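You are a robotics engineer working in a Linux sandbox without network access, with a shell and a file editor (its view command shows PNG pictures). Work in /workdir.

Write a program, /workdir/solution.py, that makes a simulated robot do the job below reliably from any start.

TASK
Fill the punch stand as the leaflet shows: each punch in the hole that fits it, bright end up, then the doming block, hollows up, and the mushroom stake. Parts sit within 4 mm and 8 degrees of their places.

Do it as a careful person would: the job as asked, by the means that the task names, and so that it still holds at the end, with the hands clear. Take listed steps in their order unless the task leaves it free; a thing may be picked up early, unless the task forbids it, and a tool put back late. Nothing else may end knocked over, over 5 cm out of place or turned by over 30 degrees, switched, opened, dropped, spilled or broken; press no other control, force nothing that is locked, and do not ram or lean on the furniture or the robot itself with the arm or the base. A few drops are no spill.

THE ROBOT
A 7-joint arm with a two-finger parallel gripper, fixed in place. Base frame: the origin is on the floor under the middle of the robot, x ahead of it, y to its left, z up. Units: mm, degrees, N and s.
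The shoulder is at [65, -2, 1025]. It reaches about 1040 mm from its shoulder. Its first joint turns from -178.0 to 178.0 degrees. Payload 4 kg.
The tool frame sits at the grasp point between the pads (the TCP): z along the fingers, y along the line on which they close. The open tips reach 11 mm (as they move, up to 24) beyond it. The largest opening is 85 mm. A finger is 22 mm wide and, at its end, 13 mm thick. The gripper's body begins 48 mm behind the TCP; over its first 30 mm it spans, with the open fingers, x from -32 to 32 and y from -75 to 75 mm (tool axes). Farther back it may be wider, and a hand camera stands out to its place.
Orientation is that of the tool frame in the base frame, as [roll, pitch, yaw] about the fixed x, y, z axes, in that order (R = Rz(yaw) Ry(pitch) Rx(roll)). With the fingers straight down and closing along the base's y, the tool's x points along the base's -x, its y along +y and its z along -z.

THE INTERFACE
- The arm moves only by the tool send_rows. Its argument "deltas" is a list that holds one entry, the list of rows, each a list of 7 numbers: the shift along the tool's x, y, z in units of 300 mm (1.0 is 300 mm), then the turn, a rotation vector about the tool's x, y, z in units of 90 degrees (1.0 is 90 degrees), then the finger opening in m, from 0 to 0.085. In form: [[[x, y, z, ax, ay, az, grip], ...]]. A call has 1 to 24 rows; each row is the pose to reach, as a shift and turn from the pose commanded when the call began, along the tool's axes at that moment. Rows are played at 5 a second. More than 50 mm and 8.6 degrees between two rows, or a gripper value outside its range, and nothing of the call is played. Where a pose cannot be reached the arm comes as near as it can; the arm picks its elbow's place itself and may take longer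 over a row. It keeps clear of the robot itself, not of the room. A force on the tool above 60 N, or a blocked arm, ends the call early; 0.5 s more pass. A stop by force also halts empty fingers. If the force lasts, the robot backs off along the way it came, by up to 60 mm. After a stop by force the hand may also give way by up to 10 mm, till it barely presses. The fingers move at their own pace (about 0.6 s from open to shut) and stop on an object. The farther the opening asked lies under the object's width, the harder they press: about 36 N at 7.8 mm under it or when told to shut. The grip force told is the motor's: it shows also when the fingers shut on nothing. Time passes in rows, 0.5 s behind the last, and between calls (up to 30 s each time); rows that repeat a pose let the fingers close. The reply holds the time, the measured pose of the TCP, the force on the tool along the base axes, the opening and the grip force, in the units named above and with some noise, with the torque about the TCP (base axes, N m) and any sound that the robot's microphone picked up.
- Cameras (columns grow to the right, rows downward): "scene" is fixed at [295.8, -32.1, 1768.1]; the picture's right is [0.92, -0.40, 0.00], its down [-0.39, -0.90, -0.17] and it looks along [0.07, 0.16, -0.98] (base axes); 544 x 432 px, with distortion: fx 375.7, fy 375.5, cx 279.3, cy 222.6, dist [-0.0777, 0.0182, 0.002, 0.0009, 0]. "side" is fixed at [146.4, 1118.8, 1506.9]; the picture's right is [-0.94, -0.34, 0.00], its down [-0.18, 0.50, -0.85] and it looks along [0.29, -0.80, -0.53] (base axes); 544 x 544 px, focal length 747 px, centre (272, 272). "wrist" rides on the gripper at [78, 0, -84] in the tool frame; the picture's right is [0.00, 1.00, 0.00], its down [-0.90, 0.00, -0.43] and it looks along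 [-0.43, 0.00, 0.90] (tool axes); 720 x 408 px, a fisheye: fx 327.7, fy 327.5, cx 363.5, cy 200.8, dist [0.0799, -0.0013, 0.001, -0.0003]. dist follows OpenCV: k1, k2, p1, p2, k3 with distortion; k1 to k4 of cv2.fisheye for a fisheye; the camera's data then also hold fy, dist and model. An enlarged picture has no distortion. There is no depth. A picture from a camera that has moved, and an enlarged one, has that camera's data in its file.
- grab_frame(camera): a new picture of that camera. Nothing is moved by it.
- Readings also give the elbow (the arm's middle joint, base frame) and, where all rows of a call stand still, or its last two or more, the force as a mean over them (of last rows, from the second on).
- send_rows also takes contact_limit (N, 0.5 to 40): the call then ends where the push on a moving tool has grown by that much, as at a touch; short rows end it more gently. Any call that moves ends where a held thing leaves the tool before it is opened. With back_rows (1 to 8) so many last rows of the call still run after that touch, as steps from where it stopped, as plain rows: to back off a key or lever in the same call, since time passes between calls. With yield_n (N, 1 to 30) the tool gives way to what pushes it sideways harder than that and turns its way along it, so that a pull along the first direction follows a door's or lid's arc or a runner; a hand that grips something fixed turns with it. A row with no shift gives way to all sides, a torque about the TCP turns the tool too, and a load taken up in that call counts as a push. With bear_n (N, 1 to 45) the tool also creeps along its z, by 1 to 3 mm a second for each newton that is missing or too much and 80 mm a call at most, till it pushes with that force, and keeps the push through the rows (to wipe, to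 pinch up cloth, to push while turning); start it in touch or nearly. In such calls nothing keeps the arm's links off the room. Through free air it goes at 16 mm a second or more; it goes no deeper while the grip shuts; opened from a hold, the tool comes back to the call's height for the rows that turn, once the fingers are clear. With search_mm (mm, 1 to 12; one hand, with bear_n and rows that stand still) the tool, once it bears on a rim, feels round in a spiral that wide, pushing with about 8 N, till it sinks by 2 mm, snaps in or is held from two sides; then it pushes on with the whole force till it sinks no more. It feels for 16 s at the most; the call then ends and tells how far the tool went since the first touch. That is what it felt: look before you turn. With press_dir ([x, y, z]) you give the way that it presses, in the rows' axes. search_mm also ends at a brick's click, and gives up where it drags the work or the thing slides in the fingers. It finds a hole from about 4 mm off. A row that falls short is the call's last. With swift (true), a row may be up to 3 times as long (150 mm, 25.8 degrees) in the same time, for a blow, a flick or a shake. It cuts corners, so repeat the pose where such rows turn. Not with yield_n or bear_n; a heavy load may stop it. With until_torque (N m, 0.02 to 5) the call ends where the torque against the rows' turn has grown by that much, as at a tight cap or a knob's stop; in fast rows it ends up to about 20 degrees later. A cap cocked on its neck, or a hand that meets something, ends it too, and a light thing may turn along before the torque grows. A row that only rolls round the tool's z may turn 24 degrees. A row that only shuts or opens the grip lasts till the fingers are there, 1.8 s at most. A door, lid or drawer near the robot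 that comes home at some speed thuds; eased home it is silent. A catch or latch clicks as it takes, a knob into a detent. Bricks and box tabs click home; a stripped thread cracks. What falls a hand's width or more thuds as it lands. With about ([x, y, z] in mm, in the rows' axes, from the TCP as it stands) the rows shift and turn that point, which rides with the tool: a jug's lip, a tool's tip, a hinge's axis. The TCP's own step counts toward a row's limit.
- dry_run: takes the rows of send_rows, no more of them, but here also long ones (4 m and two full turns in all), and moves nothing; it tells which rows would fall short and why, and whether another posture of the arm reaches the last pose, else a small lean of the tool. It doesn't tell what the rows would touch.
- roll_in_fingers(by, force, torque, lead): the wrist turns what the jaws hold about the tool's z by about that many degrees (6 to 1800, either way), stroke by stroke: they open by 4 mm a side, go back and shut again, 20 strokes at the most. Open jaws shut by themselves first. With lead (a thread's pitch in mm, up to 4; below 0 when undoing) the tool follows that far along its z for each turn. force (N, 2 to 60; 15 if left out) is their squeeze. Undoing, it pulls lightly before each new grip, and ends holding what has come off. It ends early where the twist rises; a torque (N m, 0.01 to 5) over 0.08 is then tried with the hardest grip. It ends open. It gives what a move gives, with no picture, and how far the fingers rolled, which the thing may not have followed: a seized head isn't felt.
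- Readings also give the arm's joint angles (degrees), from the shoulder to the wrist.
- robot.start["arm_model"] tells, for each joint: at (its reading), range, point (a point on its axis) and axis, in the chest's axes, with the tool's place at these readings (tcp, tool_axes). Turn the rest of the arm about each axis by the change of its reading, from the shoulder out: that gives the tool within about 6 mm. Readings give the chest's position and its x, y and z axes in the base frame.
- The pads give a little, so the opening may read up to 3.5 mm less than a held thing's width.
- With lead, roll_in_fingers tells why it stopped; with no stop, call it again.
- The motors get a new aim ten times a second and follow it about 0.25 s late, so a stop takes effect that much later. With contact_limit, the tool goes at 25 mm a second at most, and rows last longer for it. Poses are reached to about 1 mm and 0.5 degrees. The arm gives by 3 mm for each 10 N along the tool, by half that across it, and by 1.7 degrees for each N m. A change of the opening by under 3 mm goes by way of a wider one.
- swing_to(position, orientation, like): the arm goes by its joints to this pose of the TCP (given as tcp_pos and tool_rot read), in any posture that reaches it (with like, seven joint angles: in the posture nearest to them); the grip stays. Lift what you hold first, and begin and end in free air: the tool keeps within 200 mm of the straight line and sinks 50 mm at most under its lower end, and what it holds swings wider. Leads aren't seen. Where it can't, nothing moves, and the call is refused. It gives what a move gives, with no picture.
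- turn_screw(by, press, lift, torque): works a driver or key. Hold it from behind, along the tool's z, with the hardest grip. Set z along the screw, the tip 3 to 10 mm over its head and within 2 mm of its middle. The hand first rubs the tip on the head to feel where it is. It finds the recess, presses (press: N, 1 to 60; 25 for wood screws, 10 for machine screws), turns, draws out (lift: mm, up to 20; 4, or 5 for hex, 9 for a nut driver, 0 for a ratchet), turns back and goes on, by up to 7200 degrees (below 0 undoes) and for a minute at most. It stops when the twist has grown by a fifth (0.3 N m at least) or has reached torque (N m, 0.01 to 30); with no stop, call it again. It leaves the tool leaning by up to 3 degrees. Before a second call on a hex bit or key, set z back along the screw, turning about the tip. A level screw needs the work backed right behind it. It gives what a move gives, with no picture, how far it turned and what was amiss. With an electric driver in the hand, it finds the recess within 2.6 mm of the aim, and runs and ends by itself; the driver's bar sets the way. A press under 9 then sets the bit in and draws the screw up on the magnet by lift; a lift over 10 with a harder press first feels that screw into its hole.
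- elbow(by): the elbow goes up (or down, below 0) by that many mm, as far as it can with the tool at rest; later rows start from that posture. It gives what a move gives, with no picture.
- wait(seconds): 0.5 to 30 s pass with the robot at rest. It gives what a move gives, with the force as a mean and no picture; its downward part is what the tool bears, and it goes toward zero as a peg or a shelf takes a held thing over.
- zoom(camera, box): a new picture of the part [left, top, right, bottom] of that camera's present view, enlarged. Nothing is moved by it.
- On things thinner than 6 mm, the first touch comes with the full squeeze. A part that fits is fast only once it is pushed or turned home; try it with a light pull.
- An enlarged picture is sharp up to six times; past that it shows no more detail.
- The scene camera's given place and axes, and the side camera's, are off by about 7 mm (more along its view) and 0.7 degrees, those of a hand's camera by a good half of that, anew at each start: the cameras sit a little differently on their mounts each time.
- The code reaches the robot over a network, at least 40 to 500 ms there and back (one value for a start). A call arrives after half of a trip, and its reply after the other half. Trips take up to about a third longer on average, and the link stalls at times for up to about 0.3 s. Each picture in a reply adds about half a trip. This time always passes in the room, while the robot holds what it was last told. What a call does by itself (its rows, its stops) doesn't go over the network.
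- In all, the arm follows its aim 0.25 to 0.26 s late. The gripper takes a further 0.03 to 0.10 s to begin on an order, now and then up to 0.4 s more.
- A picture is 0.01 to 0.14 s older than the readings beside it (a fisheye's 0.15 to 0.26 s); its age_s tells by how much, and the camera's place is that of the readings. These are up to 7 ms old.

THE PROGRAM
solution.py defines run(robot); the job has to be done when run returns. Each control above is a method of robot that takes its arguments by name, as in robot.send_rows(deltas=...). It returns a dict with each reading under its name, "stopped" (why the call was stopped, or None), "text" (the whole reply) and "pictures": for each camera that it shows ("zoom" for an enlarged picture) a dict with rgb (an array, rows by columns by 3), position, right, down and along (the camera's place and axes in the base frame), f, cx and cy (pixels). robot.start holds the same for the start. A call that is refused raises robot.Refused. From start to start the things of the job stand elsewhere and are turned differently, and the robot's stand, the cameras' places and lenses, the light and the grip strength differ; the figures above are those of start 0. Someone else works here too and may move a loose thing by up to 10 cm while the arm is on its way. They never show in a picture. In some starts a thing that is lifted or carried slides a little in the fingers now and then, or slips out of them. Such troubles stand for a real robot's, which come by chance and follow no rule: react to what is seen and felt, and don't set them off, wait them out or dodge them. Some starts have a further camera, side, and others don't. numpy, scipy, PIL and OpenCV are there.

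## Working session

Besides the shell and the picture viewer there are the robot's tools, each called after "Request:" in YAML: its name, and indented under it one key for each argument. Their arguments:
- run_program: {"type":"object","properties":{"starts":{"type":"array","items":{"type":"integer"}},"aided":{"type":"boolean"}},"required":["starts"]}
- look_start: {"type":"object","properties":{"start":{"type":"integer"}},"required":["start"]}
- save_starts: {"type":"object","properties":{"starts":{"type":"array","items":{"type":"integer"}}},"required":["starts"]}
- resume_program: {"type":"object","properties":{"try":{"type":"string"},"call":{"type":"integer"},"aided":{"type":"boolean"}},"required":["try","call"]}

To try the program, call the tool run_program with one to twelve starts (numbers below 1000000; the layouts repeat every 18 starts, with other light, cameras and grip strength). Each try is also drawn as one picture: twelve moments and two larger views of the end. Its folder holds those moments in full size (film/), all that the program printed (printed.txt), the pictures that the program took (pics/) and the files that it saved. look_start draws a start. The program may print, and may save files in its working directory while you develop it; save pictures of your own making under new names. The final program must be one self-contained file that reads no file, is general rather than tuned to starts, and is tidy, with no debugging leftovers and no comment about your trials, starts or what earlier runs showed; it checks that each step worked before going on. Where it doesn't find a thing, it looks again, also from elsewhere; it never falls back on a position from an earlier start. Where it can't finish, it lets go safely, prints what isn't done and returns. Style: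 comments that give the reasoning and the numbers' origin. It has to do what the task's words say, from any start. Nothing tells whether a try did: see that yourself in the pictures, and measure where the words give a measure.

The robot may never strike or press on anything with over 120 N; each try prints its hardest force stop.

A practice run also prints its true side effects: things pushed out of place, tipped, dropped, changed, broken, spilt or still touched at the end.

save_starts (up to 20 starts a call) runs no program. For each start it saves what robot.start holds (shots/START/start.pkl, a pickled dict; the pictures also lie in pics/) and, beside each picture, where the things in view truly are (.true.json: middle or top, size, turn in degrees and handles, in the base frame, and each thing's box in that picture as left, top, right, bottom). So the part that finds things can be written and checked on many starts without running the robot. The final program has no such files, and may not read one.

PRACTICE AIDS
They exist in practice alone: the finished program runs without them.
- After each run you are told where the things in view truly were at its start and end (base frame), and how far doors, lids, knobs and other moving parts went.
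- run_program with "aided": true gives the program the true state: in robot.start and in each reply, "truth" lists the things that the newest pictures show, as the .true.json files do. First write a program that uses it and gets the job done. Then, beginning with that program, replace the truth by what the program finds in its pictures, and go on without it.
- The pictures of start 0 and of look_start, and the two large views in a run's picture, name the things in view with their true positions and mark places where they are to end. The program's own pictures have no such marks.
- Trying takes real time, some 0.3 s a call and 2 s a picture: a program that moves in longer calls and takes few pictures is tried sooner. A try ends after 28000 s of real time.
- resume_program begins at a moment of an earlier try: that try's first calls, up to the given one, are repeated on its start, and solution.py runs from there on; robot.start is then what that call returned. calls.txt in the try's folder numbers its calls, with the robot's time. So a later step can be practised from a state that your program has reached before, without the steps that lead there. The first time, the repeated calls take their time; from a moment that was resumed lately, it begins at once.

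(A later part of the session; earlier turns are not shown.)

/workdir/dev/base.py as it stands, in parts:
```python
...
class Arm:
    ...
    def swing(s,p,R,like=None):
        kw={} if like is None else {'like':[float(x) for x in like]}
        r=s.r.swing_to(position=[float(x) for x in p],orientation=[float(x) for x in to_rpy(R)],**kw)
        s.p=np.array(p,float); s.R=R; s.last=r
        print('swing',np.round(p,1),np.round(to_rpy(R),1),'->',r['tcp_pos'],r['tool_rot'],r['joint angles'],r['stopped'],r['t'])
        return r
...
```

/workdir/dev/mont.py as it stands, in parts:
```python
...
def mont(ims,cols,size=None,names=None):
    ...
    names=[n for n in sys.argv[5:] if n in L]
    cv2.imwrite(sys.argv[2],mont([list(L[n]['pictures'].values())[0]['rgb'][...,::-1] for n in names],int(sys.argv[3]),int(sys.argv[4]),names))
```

View /workdir/v/a.png

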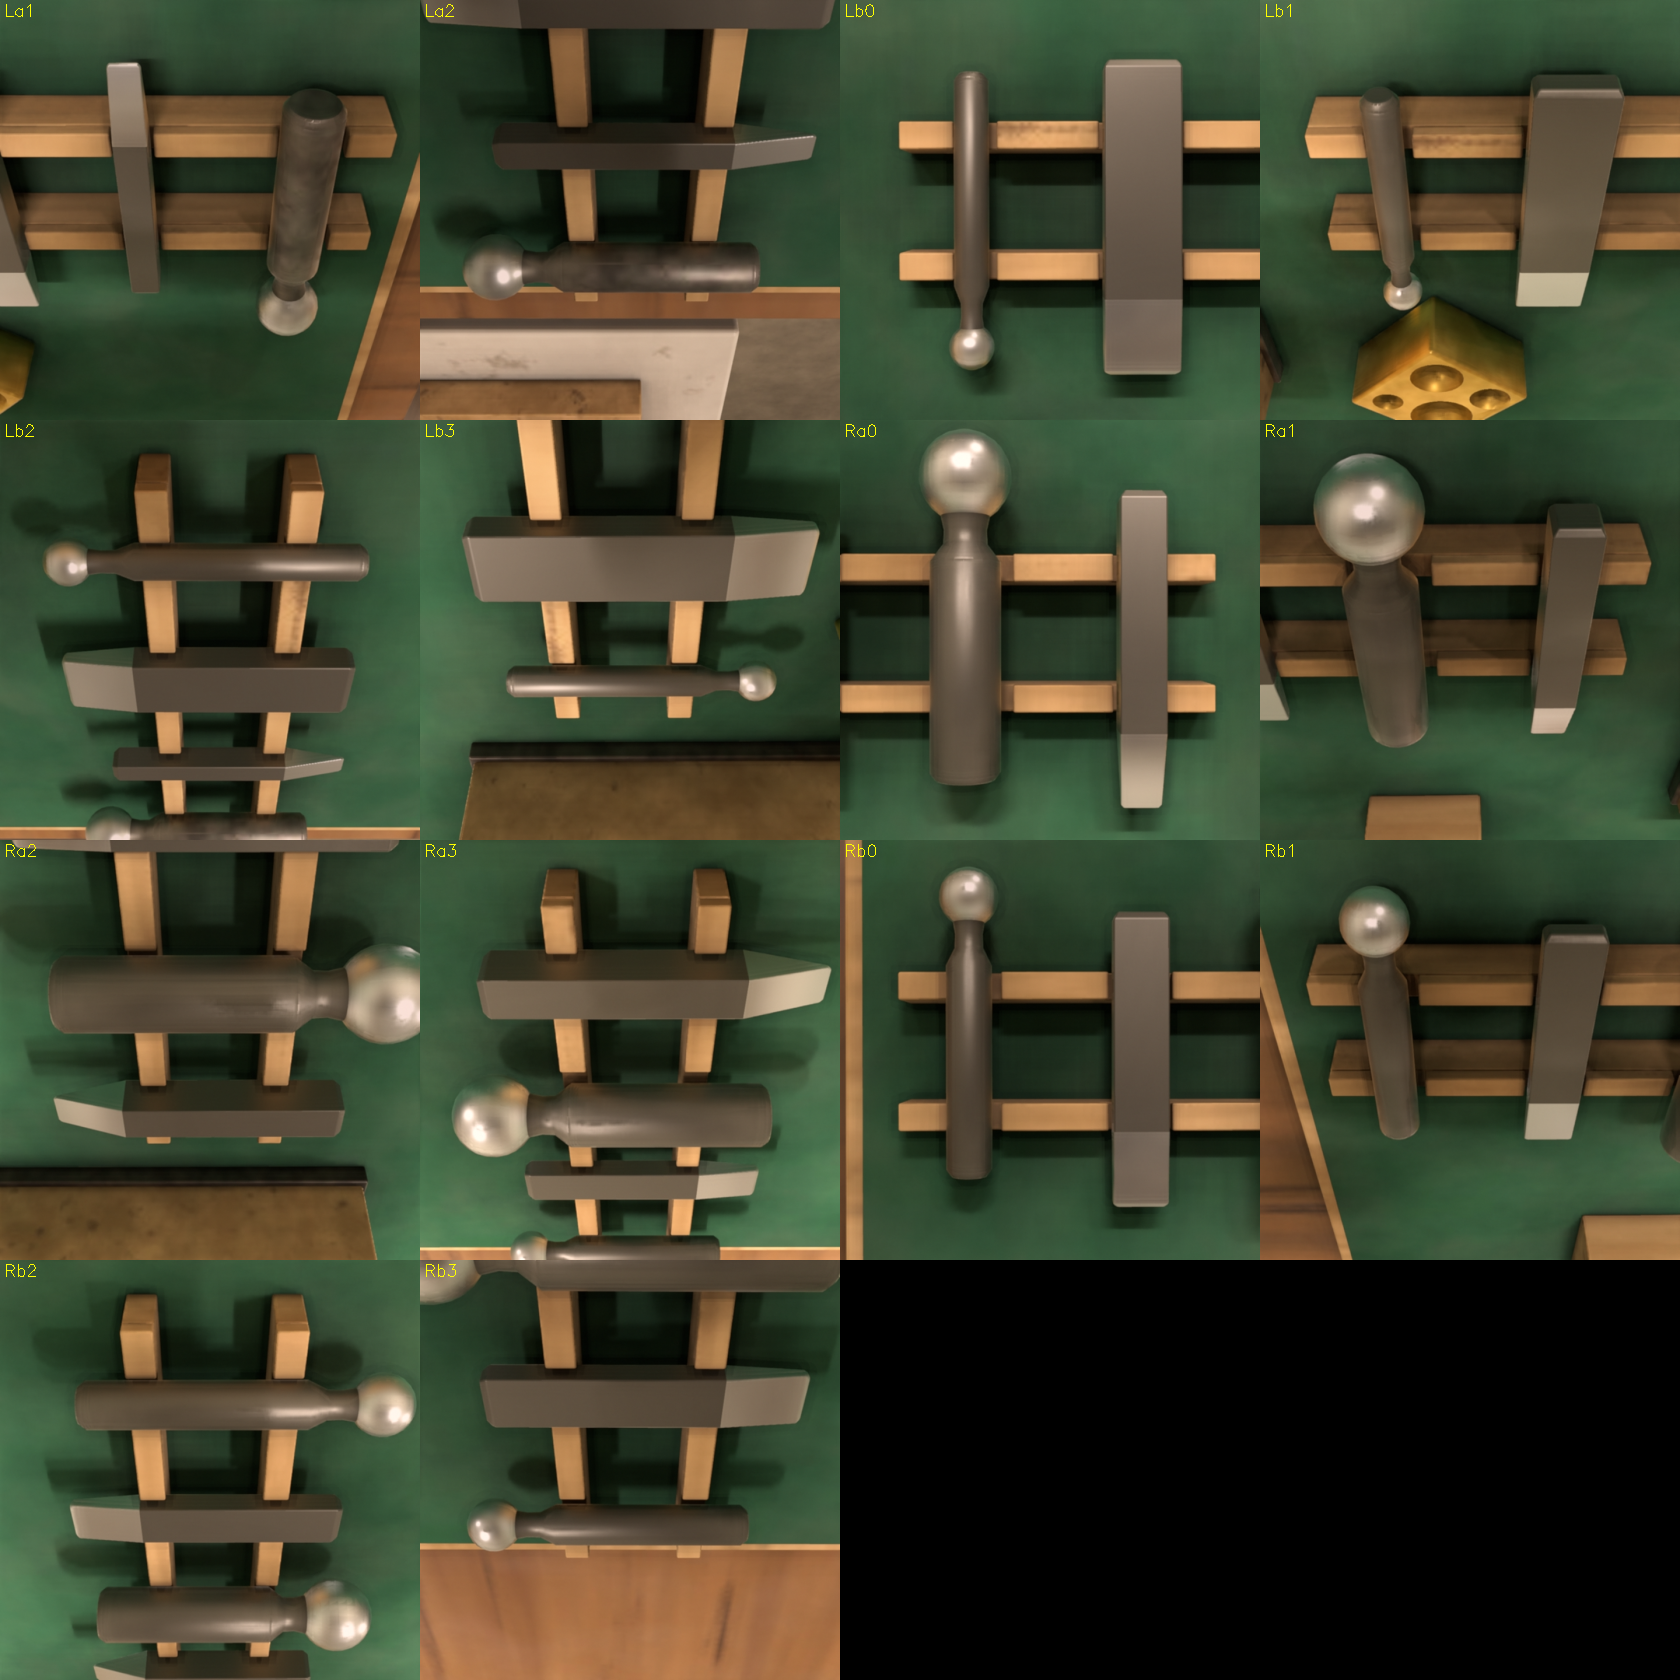

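View /workdir/v/b.png

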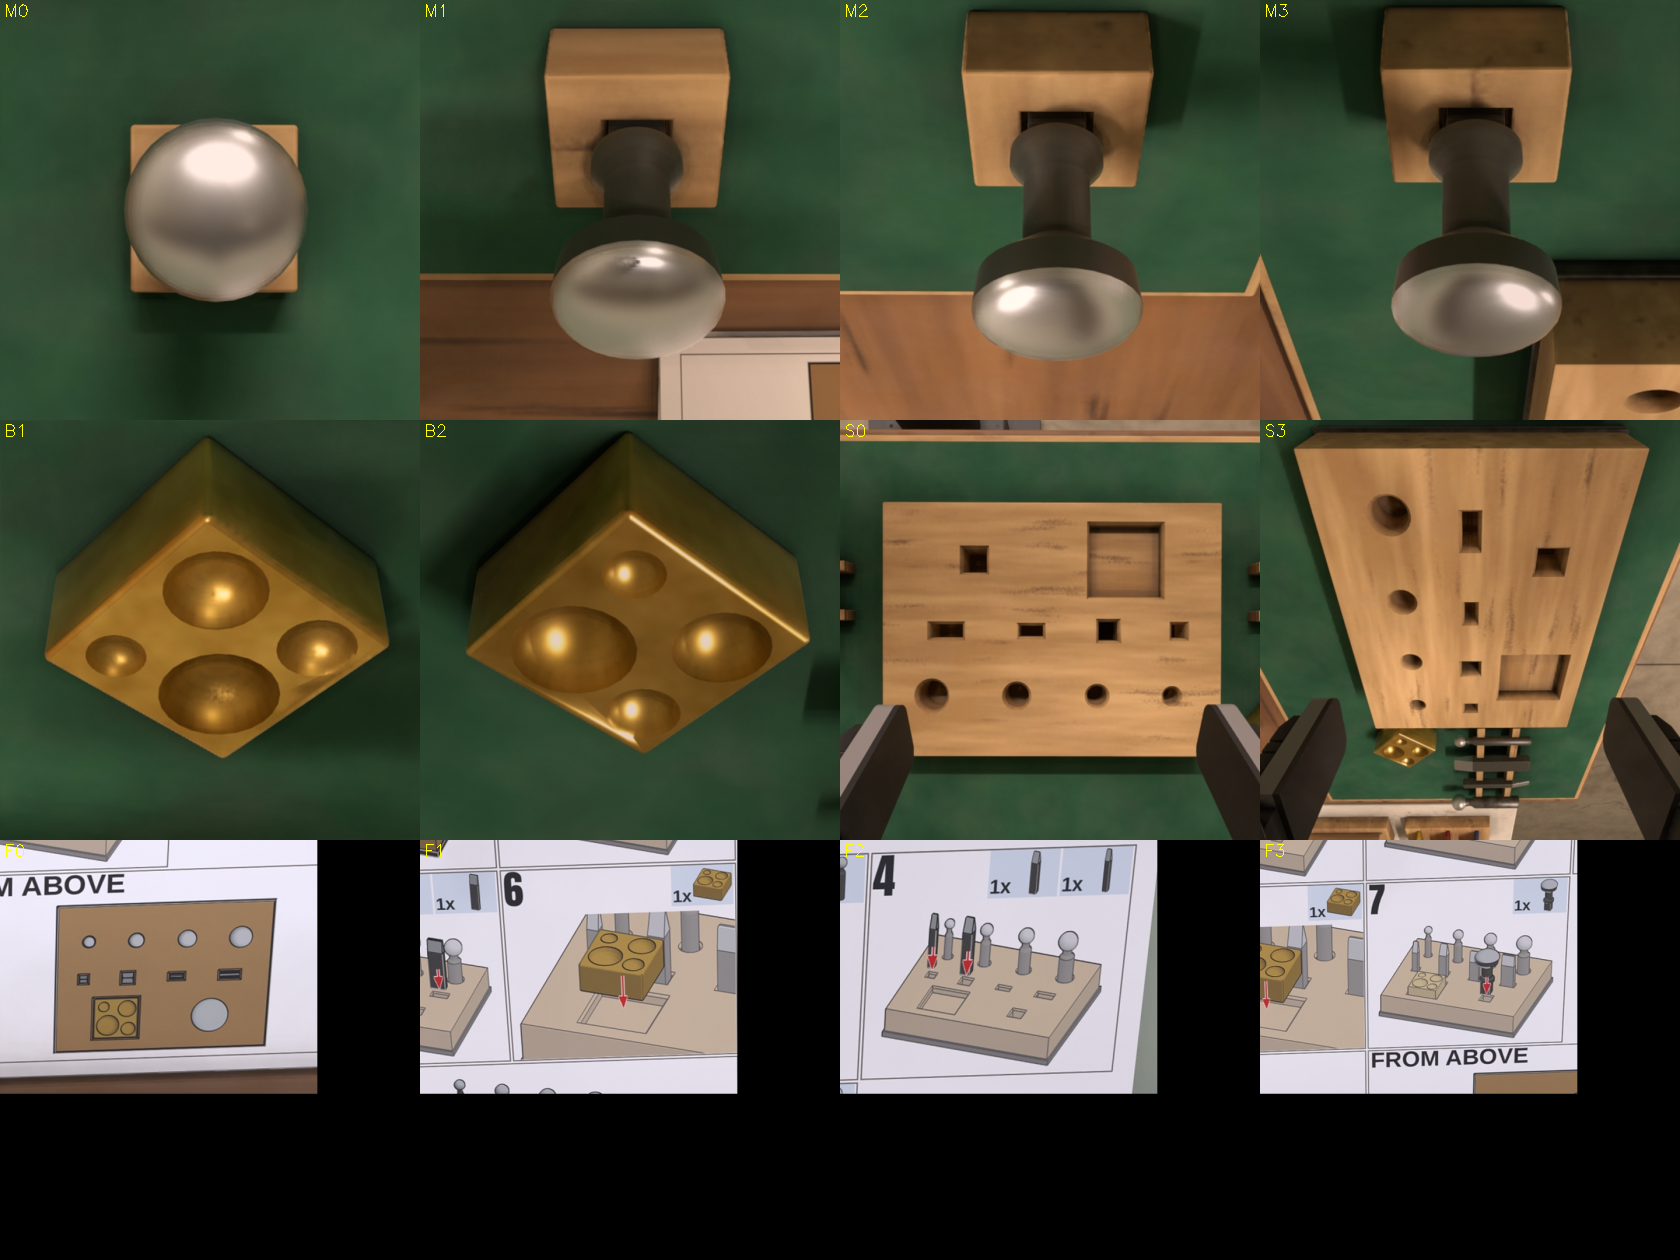

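```bash
cd /workdir; cat > dev/meas.py <<'EOF'
import numpy as np, cv2, pickle
from scipy.spatial.transform import Rotation as Rot
from scipy.optimize import least_squares
from scipy.ndimage import map_coordinates, gaussian_filter1d
class V:
    def __init__(s,p):
        s.rgb=p['rgb']; s.img=cv2.GaussianBlur(p['rgb'].astype(np.float32),(0,0),0.8)
        s.c0=np.array(p['position']); R=np.array([p['right'],p['down'],p['along']]); u,_,vt=np.linalg.svd(R); s.R0=u@vt
        s.f=p['f']; s.pp=np.array([p['cx'],p['cy']])
    def pose(s,e): return s.c0+s.R0.T@e[:3], Rot.from_rotvec(e[3:6],degrees=True).as_matrix()@s.R0
    def proj(s,P,e):
        c,R=s.pose(e); d=(P-c)@R.T; return s.pp+s.f*d[...,:2]/d[...,2:]
    def edges(s,uv,n,r,thr=2.5):
        t=np.arange(-r-2,r+2.01,0.5); tg=np.c_[-n[:,1],n[:,0]]
        pr=0
        for k in (-1.5,0,1.5):
            q=(uv+k*tg)[:,None]+t[None,:,None]*n[:,None]
            pr=pr+cv2.remap(s.img,q[...,0].astype(np.float32),q[...,1].astype(np.float32),cv2.INTER_LINEAR,borderMode=cv2.BORDER_REPLICATE)/3
        g=np.linalg.norm(gaussian_filter1d(pr,1.2,axis=1,order=1),axis=2)*2
        w=g*np.exp(-0.5*(t/r)**2); w[:,:3]=0; w[:,-3:]=0
        pk=(g>=np.roll(g,1,1))&(g>=np.roll(g,-1,1)); i=np.argmax(w*pk,1); j=np.arange(len(i)); i=np.clip(i,1,len(t)-2)
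        a,b,c=g[j,i-1],g[j,i],g[j,i+1]; off=t[i]+0.25*(a-c)/np.minimum(a-2*b+c,-1e-6)
        h,wd=s.img.shape[:2]
        ok=(b>thr)&pk[j,i]&(uv[:,0]>3)&(uv[:,1]>3)&(uv[:,0]<wd-4)&(uv[:,1]<h-4)
        return uv+off[:,None]*n,ok
    def ortho(s,e,cen,half,z,res):
        xs=np.arange(-half[0],half[0]+1e-6,res); ys=np.arange(-half[1],half[1]+1e-6,res)
        P=np.stack(np.broadcast_arrays(cen[0]-xs[:,None],cen[1]-ys[None],z),-1); uv=s.proj(P,e).astype(np.float32)
        return cv2.remap(s.rgb,uv[...,0],uv[...,1],cv2.INTER_CUBIC)
def load(f): return {n:V(list(r['pictures'].values())[0]) for n,r in pickle.load(open(f,'rb')) if r['pictures']}
def rect(u,v,a,b,z,n=8):
    P=[];T=[]; t=(np.arange(n)+0.5)/n*1.7-0.85
    for s in (-1,1):
        P+=[np.c_[u+s*a/2+0*t,v+t*b/2,z+0*t],np.c_[u+t*a/2,v+s*b/2+0*t,z+0*t]]; T+=[np.tile([0,1.,0],(n,1)),np.tile([1.,0,0],(n,1))]
    return np.vstack(P),np.vstack(T)
def circ(u,v,d,z,n=24):
    t=np.arange(n)*2*np.pi/n
    return np.c_[u+d/2*np.cos(t),v+d/2*np.sin(t),z+0*t],np.c_[-np.sin(t),np.cos(t),0*t]
def fit(model,x,views,radii,free=None,show=None):
    # model(x,cam)->P,T ; x[:6] is the camera error
    x=np.array(x,float); free=np.arange(len(x)) if free is None else np.array(free)
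    for r in radii:
        obs=[]
        for v in views:
            P,T=model(x,v); uv=v.proj(P,x); t=v.proj(P+0.1*T,x)-uv; t/=np.linalg.norm(t,axis=1)[:,None]; n=np.c_[-t[:,1],t[:,0]]
            m,ok=v.edges(uv,n,r); obs.append((v,m,n,ok))
        def res(y):
            z=x.copy(); z[free]=y
            return np.concatenate([((v.proj(model(z,v)[0],z)-m)*n).sum(1)[ok] for v,m,n,ok in obs])
        s=least_squares(res,x[free],loss='cauchy',f_scale=max(0.3,r/6),max_nfev=12); x[free]=s.x
    print('median',[round(float(np.median(np.abs(((v.proj(model(x,v)[0],x)-m)*n).sum(1)[ok]))),2) for v,m,n,ok in obs])
    return x
def draw(v,P,e,scale=1):
    im=cv2.resize(v.rgb[...,::-1],None,fx=scale,fy=scale,interpolation=cv2.INTER_CUBIC)
    for u in (v.proj(P,e)+0.5)*scale-0.5: cv2.circle(im,(int(u[0]*16),int(u[1]*16)),16,(255,0,255),-1,cv2.LINE_AA,4)
    return im
EOF
cat > dev/m1.py <<'EOF'
import sys; sys.path.insert(0,'dev')
from meas import *; from mont import mont
np.set_printoptions(precision=2,suppress=True,linewidth=150)
L=load('runs/004_start11/log.pkl'); vs=[L['S%d'%i] for i in range(9) if 'S%d'%i in L]
def outline(x,v):
    P,T=rect(0,0,x[10],x[11],0,30); R=Rot.from_euler('z',x[9],degrees=True).as_matrix(); return P@R.T+x[6:9],T@R.T
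def model(x,v):
    h=x[12:]; ps=[rect(0,0,x[10],x[11],0,30)]+[circ(*h[3*i:3*i+3],0) for i in range(4)]+[rect(*h[12+4*i:16+4*i],0) for i in range(6)]
    R=Rot.from_euler('z',x[9],degrees=True).as_matrix()
    return np.vstack([p[0] for p in ps])@R.T+x[6:9],np.vstack([p[1] for p in ps])@R.T
k=240/338
h=[]
for px,py,d in ((1172,695,19),(1097,695,24),(1016,694,28),(931,694,34)): h+=[(py-630)*k,(px-1052)*k,d*k]
for px,py,a,b in ((1179,630,18,18),(1108,630,23,23),(1031,630,16,28),(946,630,18,37),(1126,560,76,76),(974,560,29,29)): h+=[(py-630)*k,(px-1052)*k,a*k,b*k]
x=np.r_[np.zeros(6),477,252,790,0,180,240,h]
x=fit(model,x,vs,[20,14,8],free=range(10))
print(x[:12])
x=fit(model,x,vs,[6,4,2,2],free=range(len(x)))
print(x[:12]); print(x[12:24].reshape(-1,3)); print(x[24:].reshape(-1,4))
np.save('dev/x11.npy',x)
cv2.imwrite('v/a.png',mont([draw(v,model(x,v)[0],x) for v in vs[:4]],2))
EOF
python3 dev/m1.py
```

```text
median [0.86, 0.85, 0.8, 0.65, 0.56, 0.67, 0.85, 0.72, 1.09]
[ -1.95  -1.43   4.36   0.36  -0.27   0.07 477.03 252.2  789.42   0.21 180.   240.  ]
median [0.14, 0.21, 0.14, 0.29, 0.18, 0.32, 0.15, 0.28, 0.27]
[ -1.79  -1.21   3.7    0.32  -0.24   0.09 476.85 252.2  789.56   0.2  180.33 240.43]
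[[ 47.32  85.42  14.55]
 [ 47.2   32.12  17.46]
 [ 47.2  -25.17  20.49]
 [ 47.22 -85.51  24.56]]
[[ -0.02  90.48  11.44  13.49]
 [ -0.12  39.29  15.32  15.82]
 [ -0.08 -14.22   9.42  18.82]
 [ -0.12 -75.68  11.36  26.03]
 [-49.9   52.22  53.78  55.2 ]
 [-49.95 -55.69  19.21  19.76]]
```

```bash
cd /workdir; cat > dev/m2.py <<'EOF'
import sys; sys.path.insert(0,'dev')
from meas import *; from mont import mont
L=load('runs/004_start11/log.pkl'); L.update(load('runs/003_start11/log.pkl')); x=np.load('dev/x11.npy')
ims=[]
for n in ['S0','z0','z120']:
    ims.append(L[n].ortho(x,x[6:8]+[20,0],(45,110),x[8],0.135)[...,::-1])
cv2.imwrite('v/a.png',np.vstack(ims))
EOF
python3 dev/m2.py
```

```text
(no output)
```

View /workdir/v/a.png

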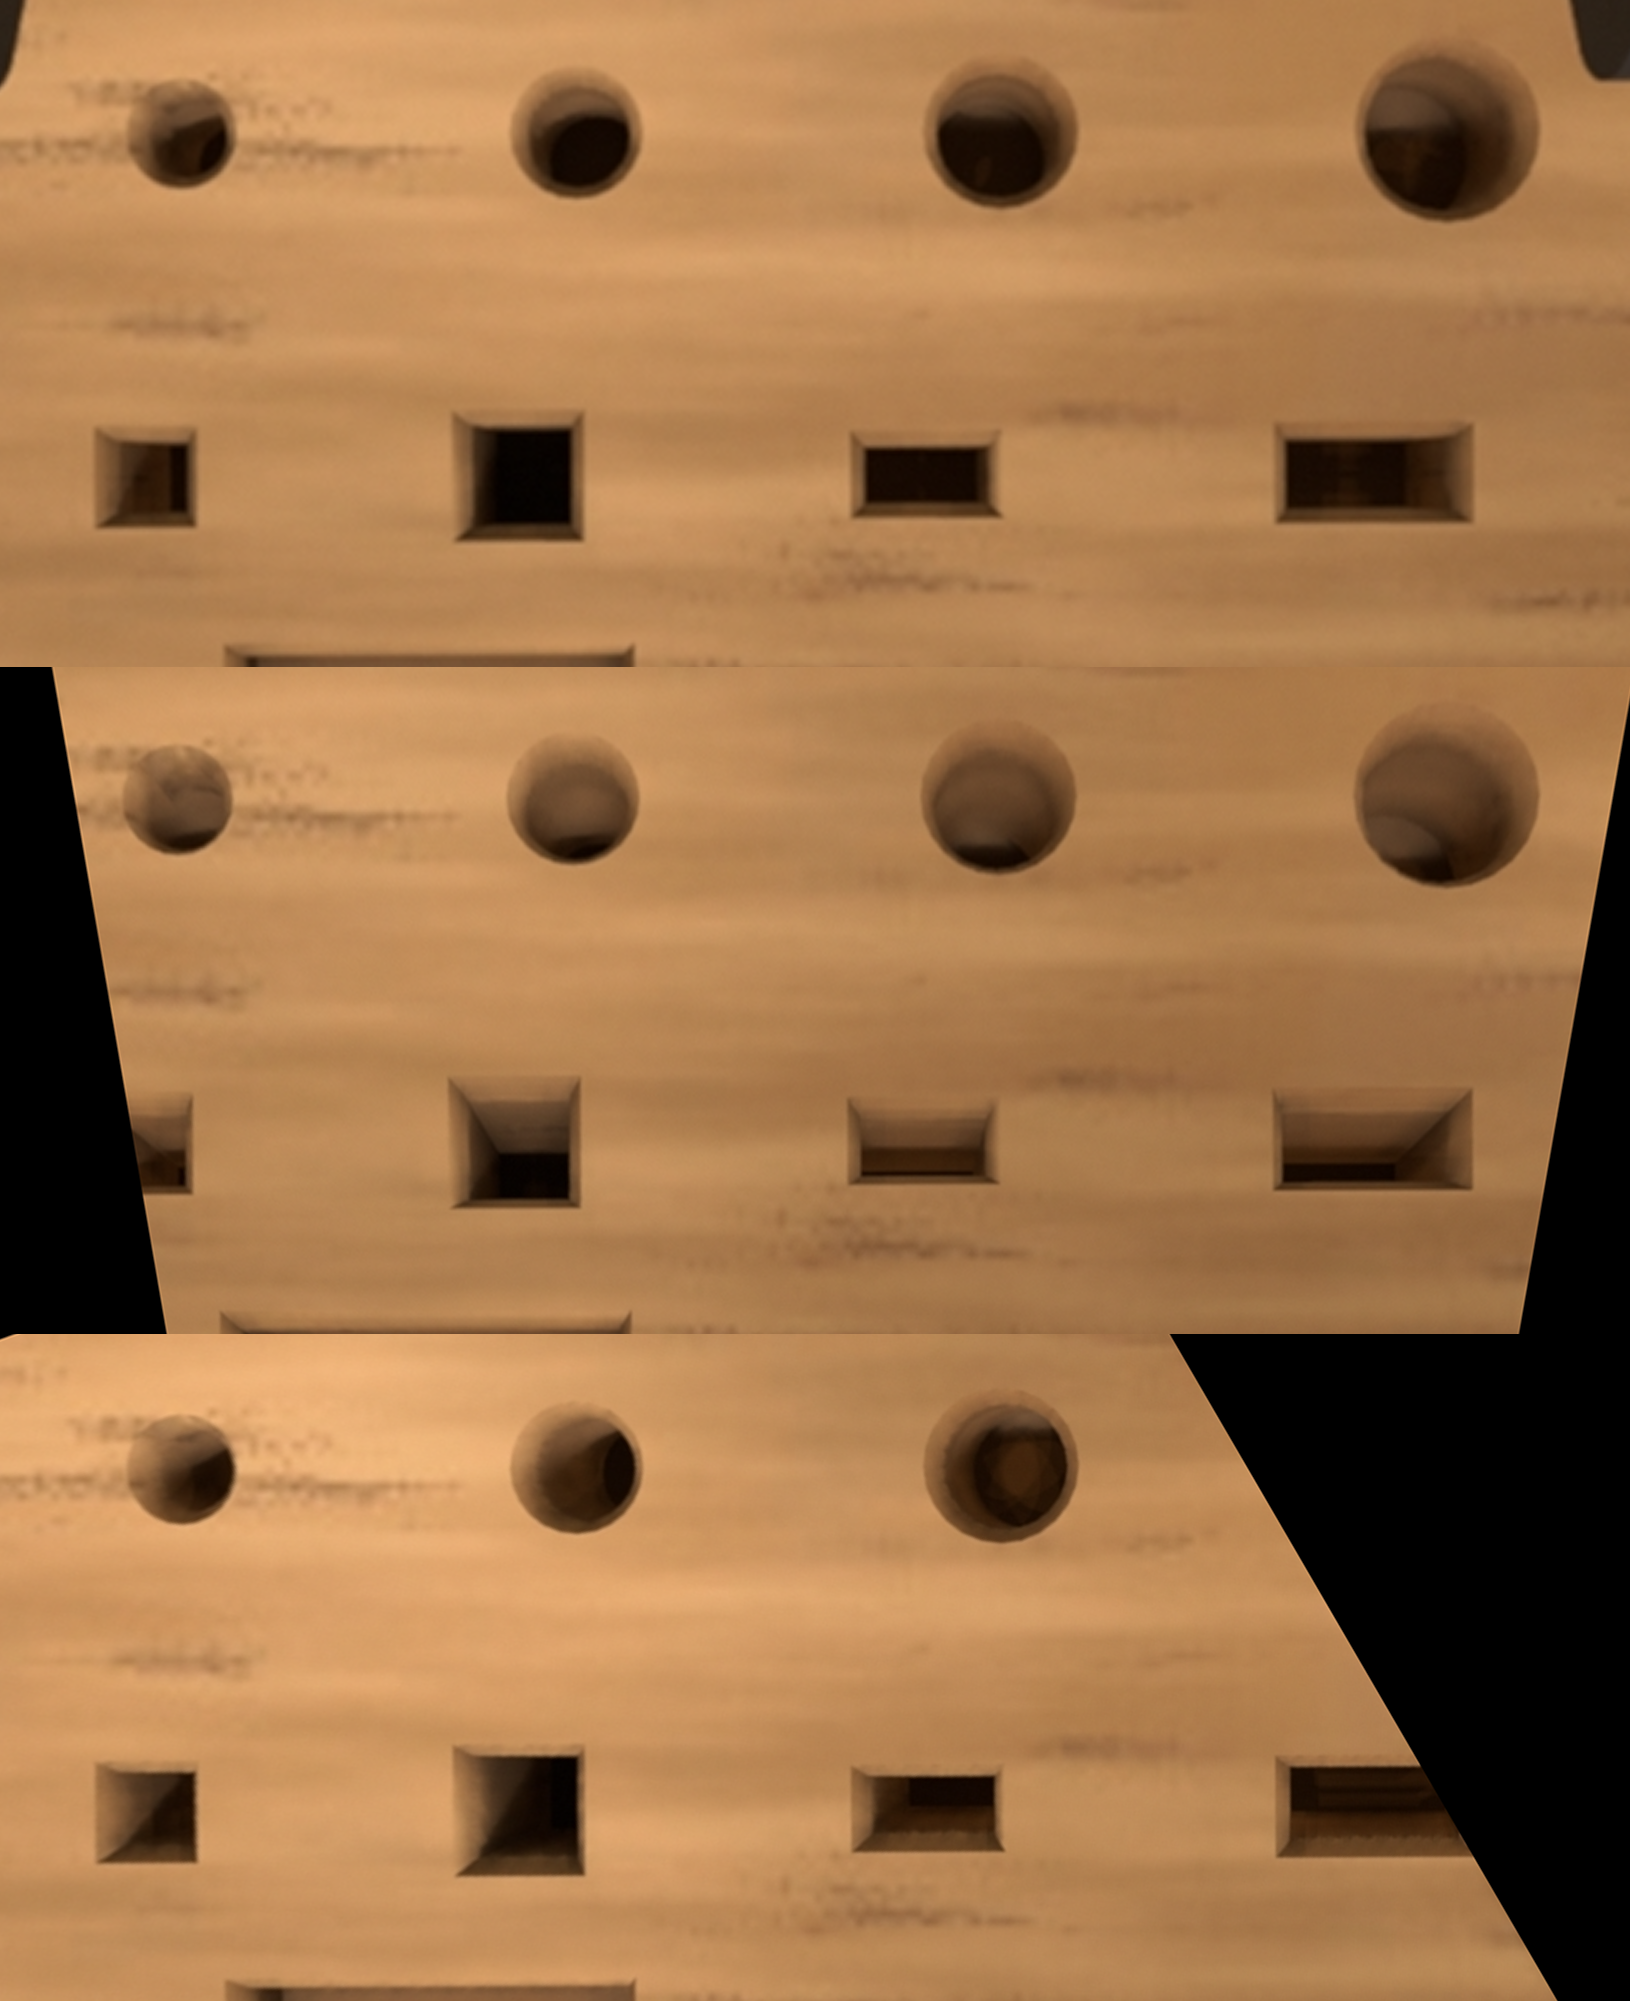

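```bash
cd /workdir; cat >> dev/meas.py <<'EOF'
def ring(r,z,n=32):
    t=np.arange(n)*2*np.pi/n; return np.c_[r*np.cos(t),r*np.sin(t),z+0*t]
def quad(a,b,z): return np.array([[i*a/2,j*b/2,z] for i in (-1,1) for j in (-1,1)],float)
def ball(r,z):
    return np.vstack([ring(r*np.cos(a),z+r*np.sin(a)) for a in np.radians(np.arange(-85,90,10))])
def outline(v,e,pcs,step=5):
    hs=[];off=0
    for p in pcs:
        uv=v.proj(p,e).astype(np.float32); h=cv2.convexHull(uv,returnPoints=False)[:,0]; hs.append((uv[h],h+off)); off+=len(p)
    I=[];J=[];F=[];N=[]
    for k,(uv,h) in enumerate(hs):
        d=np.roll(uv,-1,0)-uv; l=np.linalg.norm(d,axis=1); c=np.r_[0,np.cumsum(l)]
        for s in np.arange(step/2,c[-1],step):
            i=np.searchsorted(c,s,'right')-1; f=(s-c[i])/l[i]; q=uv[i]+f*d[i]; n=np.array([d[i,1],-d[i,0]])/l[i]
            if any(cv2.pointPolygonTest(o,tuple(map(float,q+1.5*n)),False)>=0 for m,(o,_) in enumerate(hs) if m!=k): continue
            I.append(h[i]);J.append(h[(i+1)%len(h)]);F.append(f);N.append(n)
    return np.array(I),np.array(J),np.array(F)[:,None],np.array(N)
def fit2(model,x,e,views,radii,free=None):
    x=np.array(x,float); free=np.arange(len(x)) if free is None else np.array(free)
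    for r in radii:
        obs=[]
        for v in views:
            pcs=model(x); I,J,F,N=outline(v,e,pcs); P=np.vstack(pcs); m,ok=v.edges(v.proj(P[I]*(1-F)+P[J]*F,e),N,r,1.5); obs.append((v,I[ok],J[ok],F[ok],N[ok],m[ok]))
        x0=x.copy()
        def res(y):
            z=x.copy(); z[free]=y; P=np.vstack(model(z))
            return np.concatenate([((v.proj(P[I]*(1-F)+P[J]*F,e)-m)*N).sum(1) for v,I,J,F,N,m in obs]+[0.5*(z-x0)])
        s=least_squares(res,x[free],loss='cauchy',f_scale=max(0.5,r/5),max_nfev=10); x[free]=s.x
    print('  median',round(float(np.median(np.abs(s.fun))),2))
    return x
def draw2(v,e,pcs,scale=1):
    I,J,F,N=outline(v,e,pcs,8); P=np.vstack(pcs); return draw(v,P[I]*(1-F)+P[J]*F,e,scale)
EOF
cat > dev/m3.py <<'EOF'
import sys; sys.path.insert(0,'dev')
from meas import *; from mont import mont
np.set_printoptions(precision=2,suppress=True,linewidth=150)
L=load('runs/004_start11/log.pkl'); e=np.load('dev/x11.npy')
def place(pcs,x,Ln):
    R=Rot.from_euler('z',x[3],degrees=True).as_matrix()@Rot.from_euler('y',90+x[4],degrees=True).as_matrix()
    return [(p-[0,0,Ln/2])@R.T+x[:3] for p in pcs]
def dome(x):
    Ln,d,D,dn,s1,s2,c=x[5:]
    return place([np.vstack([ring(d/2-c,0),ring(d/2,c),ring(d/2,s1),ring(dn/2,s2)]),np.vstack([ring(dn/2,s2),ring(dn/2,Ln-D/2)]),ball(D/2,Ln-D/2)],x,Ln)
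def flat(x):
    Ln,w,t,s1,w2,t2,c=x[5:]
    return place([np.vstack([quad(t-2*c,w-2*c,0),quad(t,w,c),quad(t,w,s1),quad(t2,w2,Ln)])],x,Ln)
jobs={'tiny':(dome,[453,434,764,0,0,85,10,13,6.5,63,69,1],['Lb0','Lb1','Lb2','Lb3']),
'small':(dome,[439,-76,765.5,180,0,88,13,17,8.5,62,68,1],['Rb0','Rb1','Rb2','Rb3']),
'medium':(dome,[457,577,767,0,0,92,16,21,10,62,68,1],['La1','La2']),
'big':(dome,[439,19,769,180,0,98,20,26,13,62,68,1],['Ra0','Ra1','Ra2','Ra3','Rb2']),
'narrow':(flat,[445,531,763.5,180,0,85,9,9,63,8,1,1],['La1','La2','Lb2']),
'wide':(flat,[452,69,765.5,0,0,90,13,13,68,12,1,1],['Ra0','Ra1','Ra2','Ra3']),
'slim':(flat,[450,-27,762.5,0,0,85,16,7,63,15,4,1],['Rb0','Rb1','Rb2','Rb3','Ra3']),
'broad':(flat,[452,483,763.5,0,0,90,22,9,68,21,5,1],['Lb0','Lb1','Lb2','Lb3'])}
ims=[]
for n,(m,x,vs) in jobs.items():
    vs=[L[k] for k in vs]
    x=fit2(m,x,e,vs,[8,5],free=range(4)); x=fit2(m,x,e,vs,[6,4,3,3]); print(n,x[:5],x[5:])
    ims.append(draw2(vs[-1 if n=='medium' else min(2,len(vs)-2)],e,m(x)))
cv2.imwrite('v/a.png',mont(ims,4,450))
def stake(x):
    return [p+[x[0],x[1],0] for p in [np.vstack([ring(x[2]*np.cos(a),x[3]+x[4]*np.sin(a)) for a in np.radians(np.arange(0,90,10))]+[ring(x[2],x[5]),ring(x[6],x[7])]),np.vstack([ring(x[6],x[7]),ring(x[6],x[8])]),np.vstack([ring(x[6],x[8]),ring(x[9],x[10]),ring(x[9],x[11])])]]
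vs=[L['M%d'%i] for i in range(4)]
x=fit2(stake,[597,22,21,824,10,816,9,812,785,13,780,775],e,vs,[12,8,6,4,3]); print(x)
ims=[draw2(v,e,stake(x)) for v in vs]
def block(x):
    R=Rot.from_euler('z',x[2],degrees=True).as_matrix(); return [np.vstack([quad(x[3],x[3],x[4]),quad(x[3],x[3],x[5])])@R.T+[x[0],x[1],0]]
vs=[L['B1'],L['B2']]
x=fit2(block,[551,444,138,50,745,771],e,vs,[12,8,6,4,3]); print(x)
ims+=[draw2(v,e,block(x)) for v in vs]
R=Rot.from_euler('z',x[2],degrees=True).as_matrix()
def hol(y,v):
    ps=[circ(*y[6+3*i:9+3*i],0,40) for i in range(4)]
    return np.vstack([p[0] for p in ps])@R.T+[x[0],x[1],771],np.vstack([p[1] for p in ps])@R.T
o=vs[0].ortho(e,x[:2],(40,40),771,80/719); ims.append(o[...,::-1].copy())
cv2.imwrite('v/b.png',mont(ims,4,450))
EOF
python3 dev/m3.py
```

```text
  median 0.64
  median 0.52
tiny [452.98 434.18 763.69   0.23   0.03] [85.52 10.08 12.97  6.27 61.41 66.76  1.74]
  median 0.67
  median 0.5
small [438.66 -76.2  764.91 180.2   -0.09] [88.59 13.16 16.95  8.17 60.45 65.9   1.82]
  median 0.7
  median 0.36
medium [457.06 577.77 766.57   0.11  -0.27] [92.47 16.16 20.78 10.12 60.5  65.64  1.7 ]
  median 0.98
  median 0.46
big [439.04  19.18 768.54 180.17  -0.03] [98.73 20.23 26.09 12.54 61.31 66.71  2.18]
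  median 0.41
  median 0.31
narrow [444.48 530.99 763.51 180.09   0.14] [85.45  9.03  8.8  63.16  8.05  0.57  1.88]
  median 0.6
  median 0.5
wide [451.81  69.38 765.32   0.26  -0.08] [90.48 12.96 12.93 68.38 11.67  0.23  1.45]
  median 0.75
  median 0.39
slim [449.29 -26.6  762.01   0.18  -0.05] [85.42 16.07  6.79 62.99 16.02  2.32  1.68]
  median 0.6
  median 0.39
broad [451.77 483.39 763.22   0.24  -0.05] [90.21 21.92  8.89 68.18 21.88  3.48  1.39]
  median 0.86
[597.03  22.33  20.99 825.8    7.44 816.92   8.88 812.14 785.14  12.9  780.17 774.81]
  median 0.19
[550.83 444.34 138.04  49.48 744.98 770.1 ]
```

View /workdir/v/b.png

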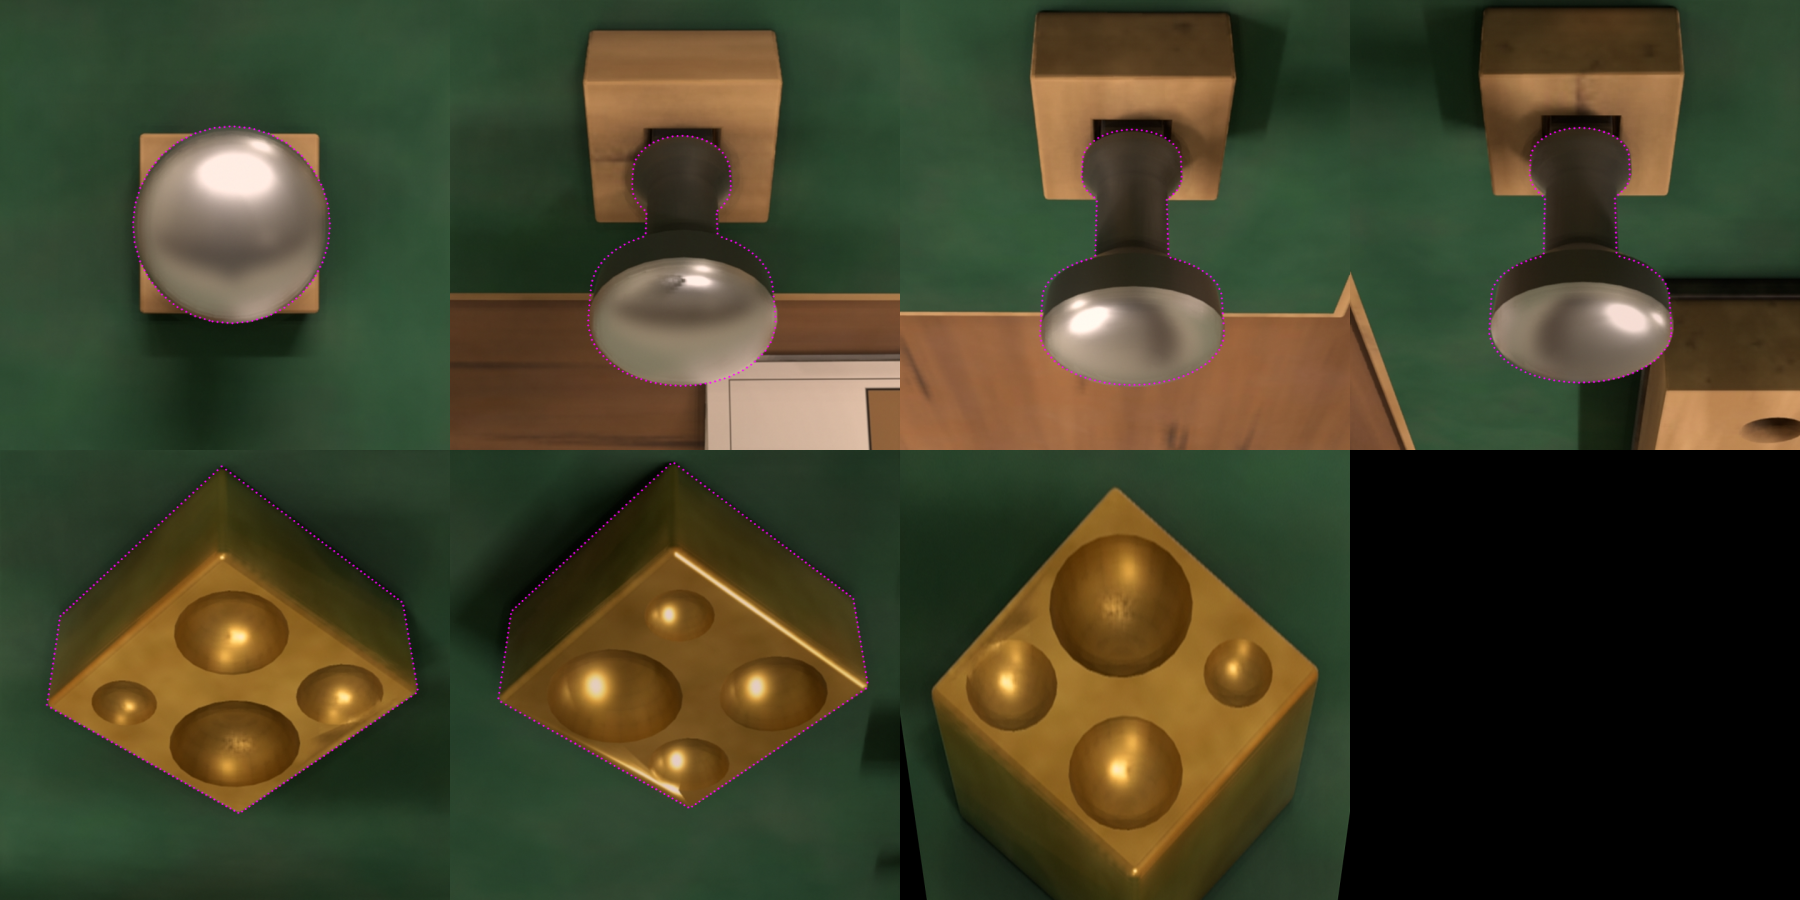

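```bash
cd /workdir; cat > dev/m4.py <<'EOF'
import sys; sys.path.insert(0,'dev')
from meas import *; from mont import mont
raw=dict(pickle.load(open('runs/003_start11/log.pkl','rb'))); L=load('runs/003_start11/log.pkl')
def box(x0,x1,y0,y1,z0,z1): return np.array([[x,y,z] for x in(x0,x1) for y in (y0,y1) for z in (z0,z1)],float)
def hand(w):
    h=w/2; tip=-33+np.sqrt(57.5**2-(h-5.7)**2); out=[]
    for s in (1,-1):
        out.append(box(-11,11,h,h+13,tip-38,tip)*[1,s,1])
        out.append(np.vstack([box(-14,14,h+3,h+16,tip-45,tip-30),box(-14,14,h+3,h+32,tip-57,tip-45)])*[1,s,1])
        out.append(np.vstack([box(-20,20,h,h+14,tip-50,tip-39),box(-20,20,6,20,-84,-71)])*[1,s,1])
        out.append(np.vstack([box(-14,14,h+19,h+32,tip-57,tip-45),box(-14,14,48,69,-94,-60)])*[1,s,1])
    out.append(box(-32,32,-38,38,-100,-62))
    out.append(np.vstack([ring(40,-90),ring(40,-250)]))
    out.append(box(-56,-36,-17,17,-117,-76))
    A=np.array([[0,1,0],[-0.903,0,-0.43],[-0.43,0,0.903]])
    out.append(box(-12,12,-12,12,-26,0)@A+[77,0,-84])
    out.append(box(36,72,-46,46,-160,-132))
    return out
ims=[]
for n in ['h0','h60','h120','h-60','h-120','hc']:
    v=L[n]; at=raw[n]['at']; R=Rot.from_euler('xyz',at['tool_rot'],degrees=True).as_matrix(); p=np.array(at['tcp_pos'])
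    im=cv2.convertScaleAbs(v.rgb[...,::-1],alpha=1.7); im=cv2.resize(im,None,fx=1.5,fy=1.5)
    for b in hand(at['gripper_width']):
        uv=(v.proj(b@R.T+p,np.zeros(6))+[float(sys.argv[1]),float(sys.argv[2])])*1.5
        cv2.polylines(im,[cv2.convexHull(uv.astype(np.int32))],True,(255,0,255),1)
    ims.append(im[200:760,150:700])
cv2.imwrite('v/a.png',mont(ims,3))
EOF
python3 dev/m4.py -3 15
```

```text
(no output)
```

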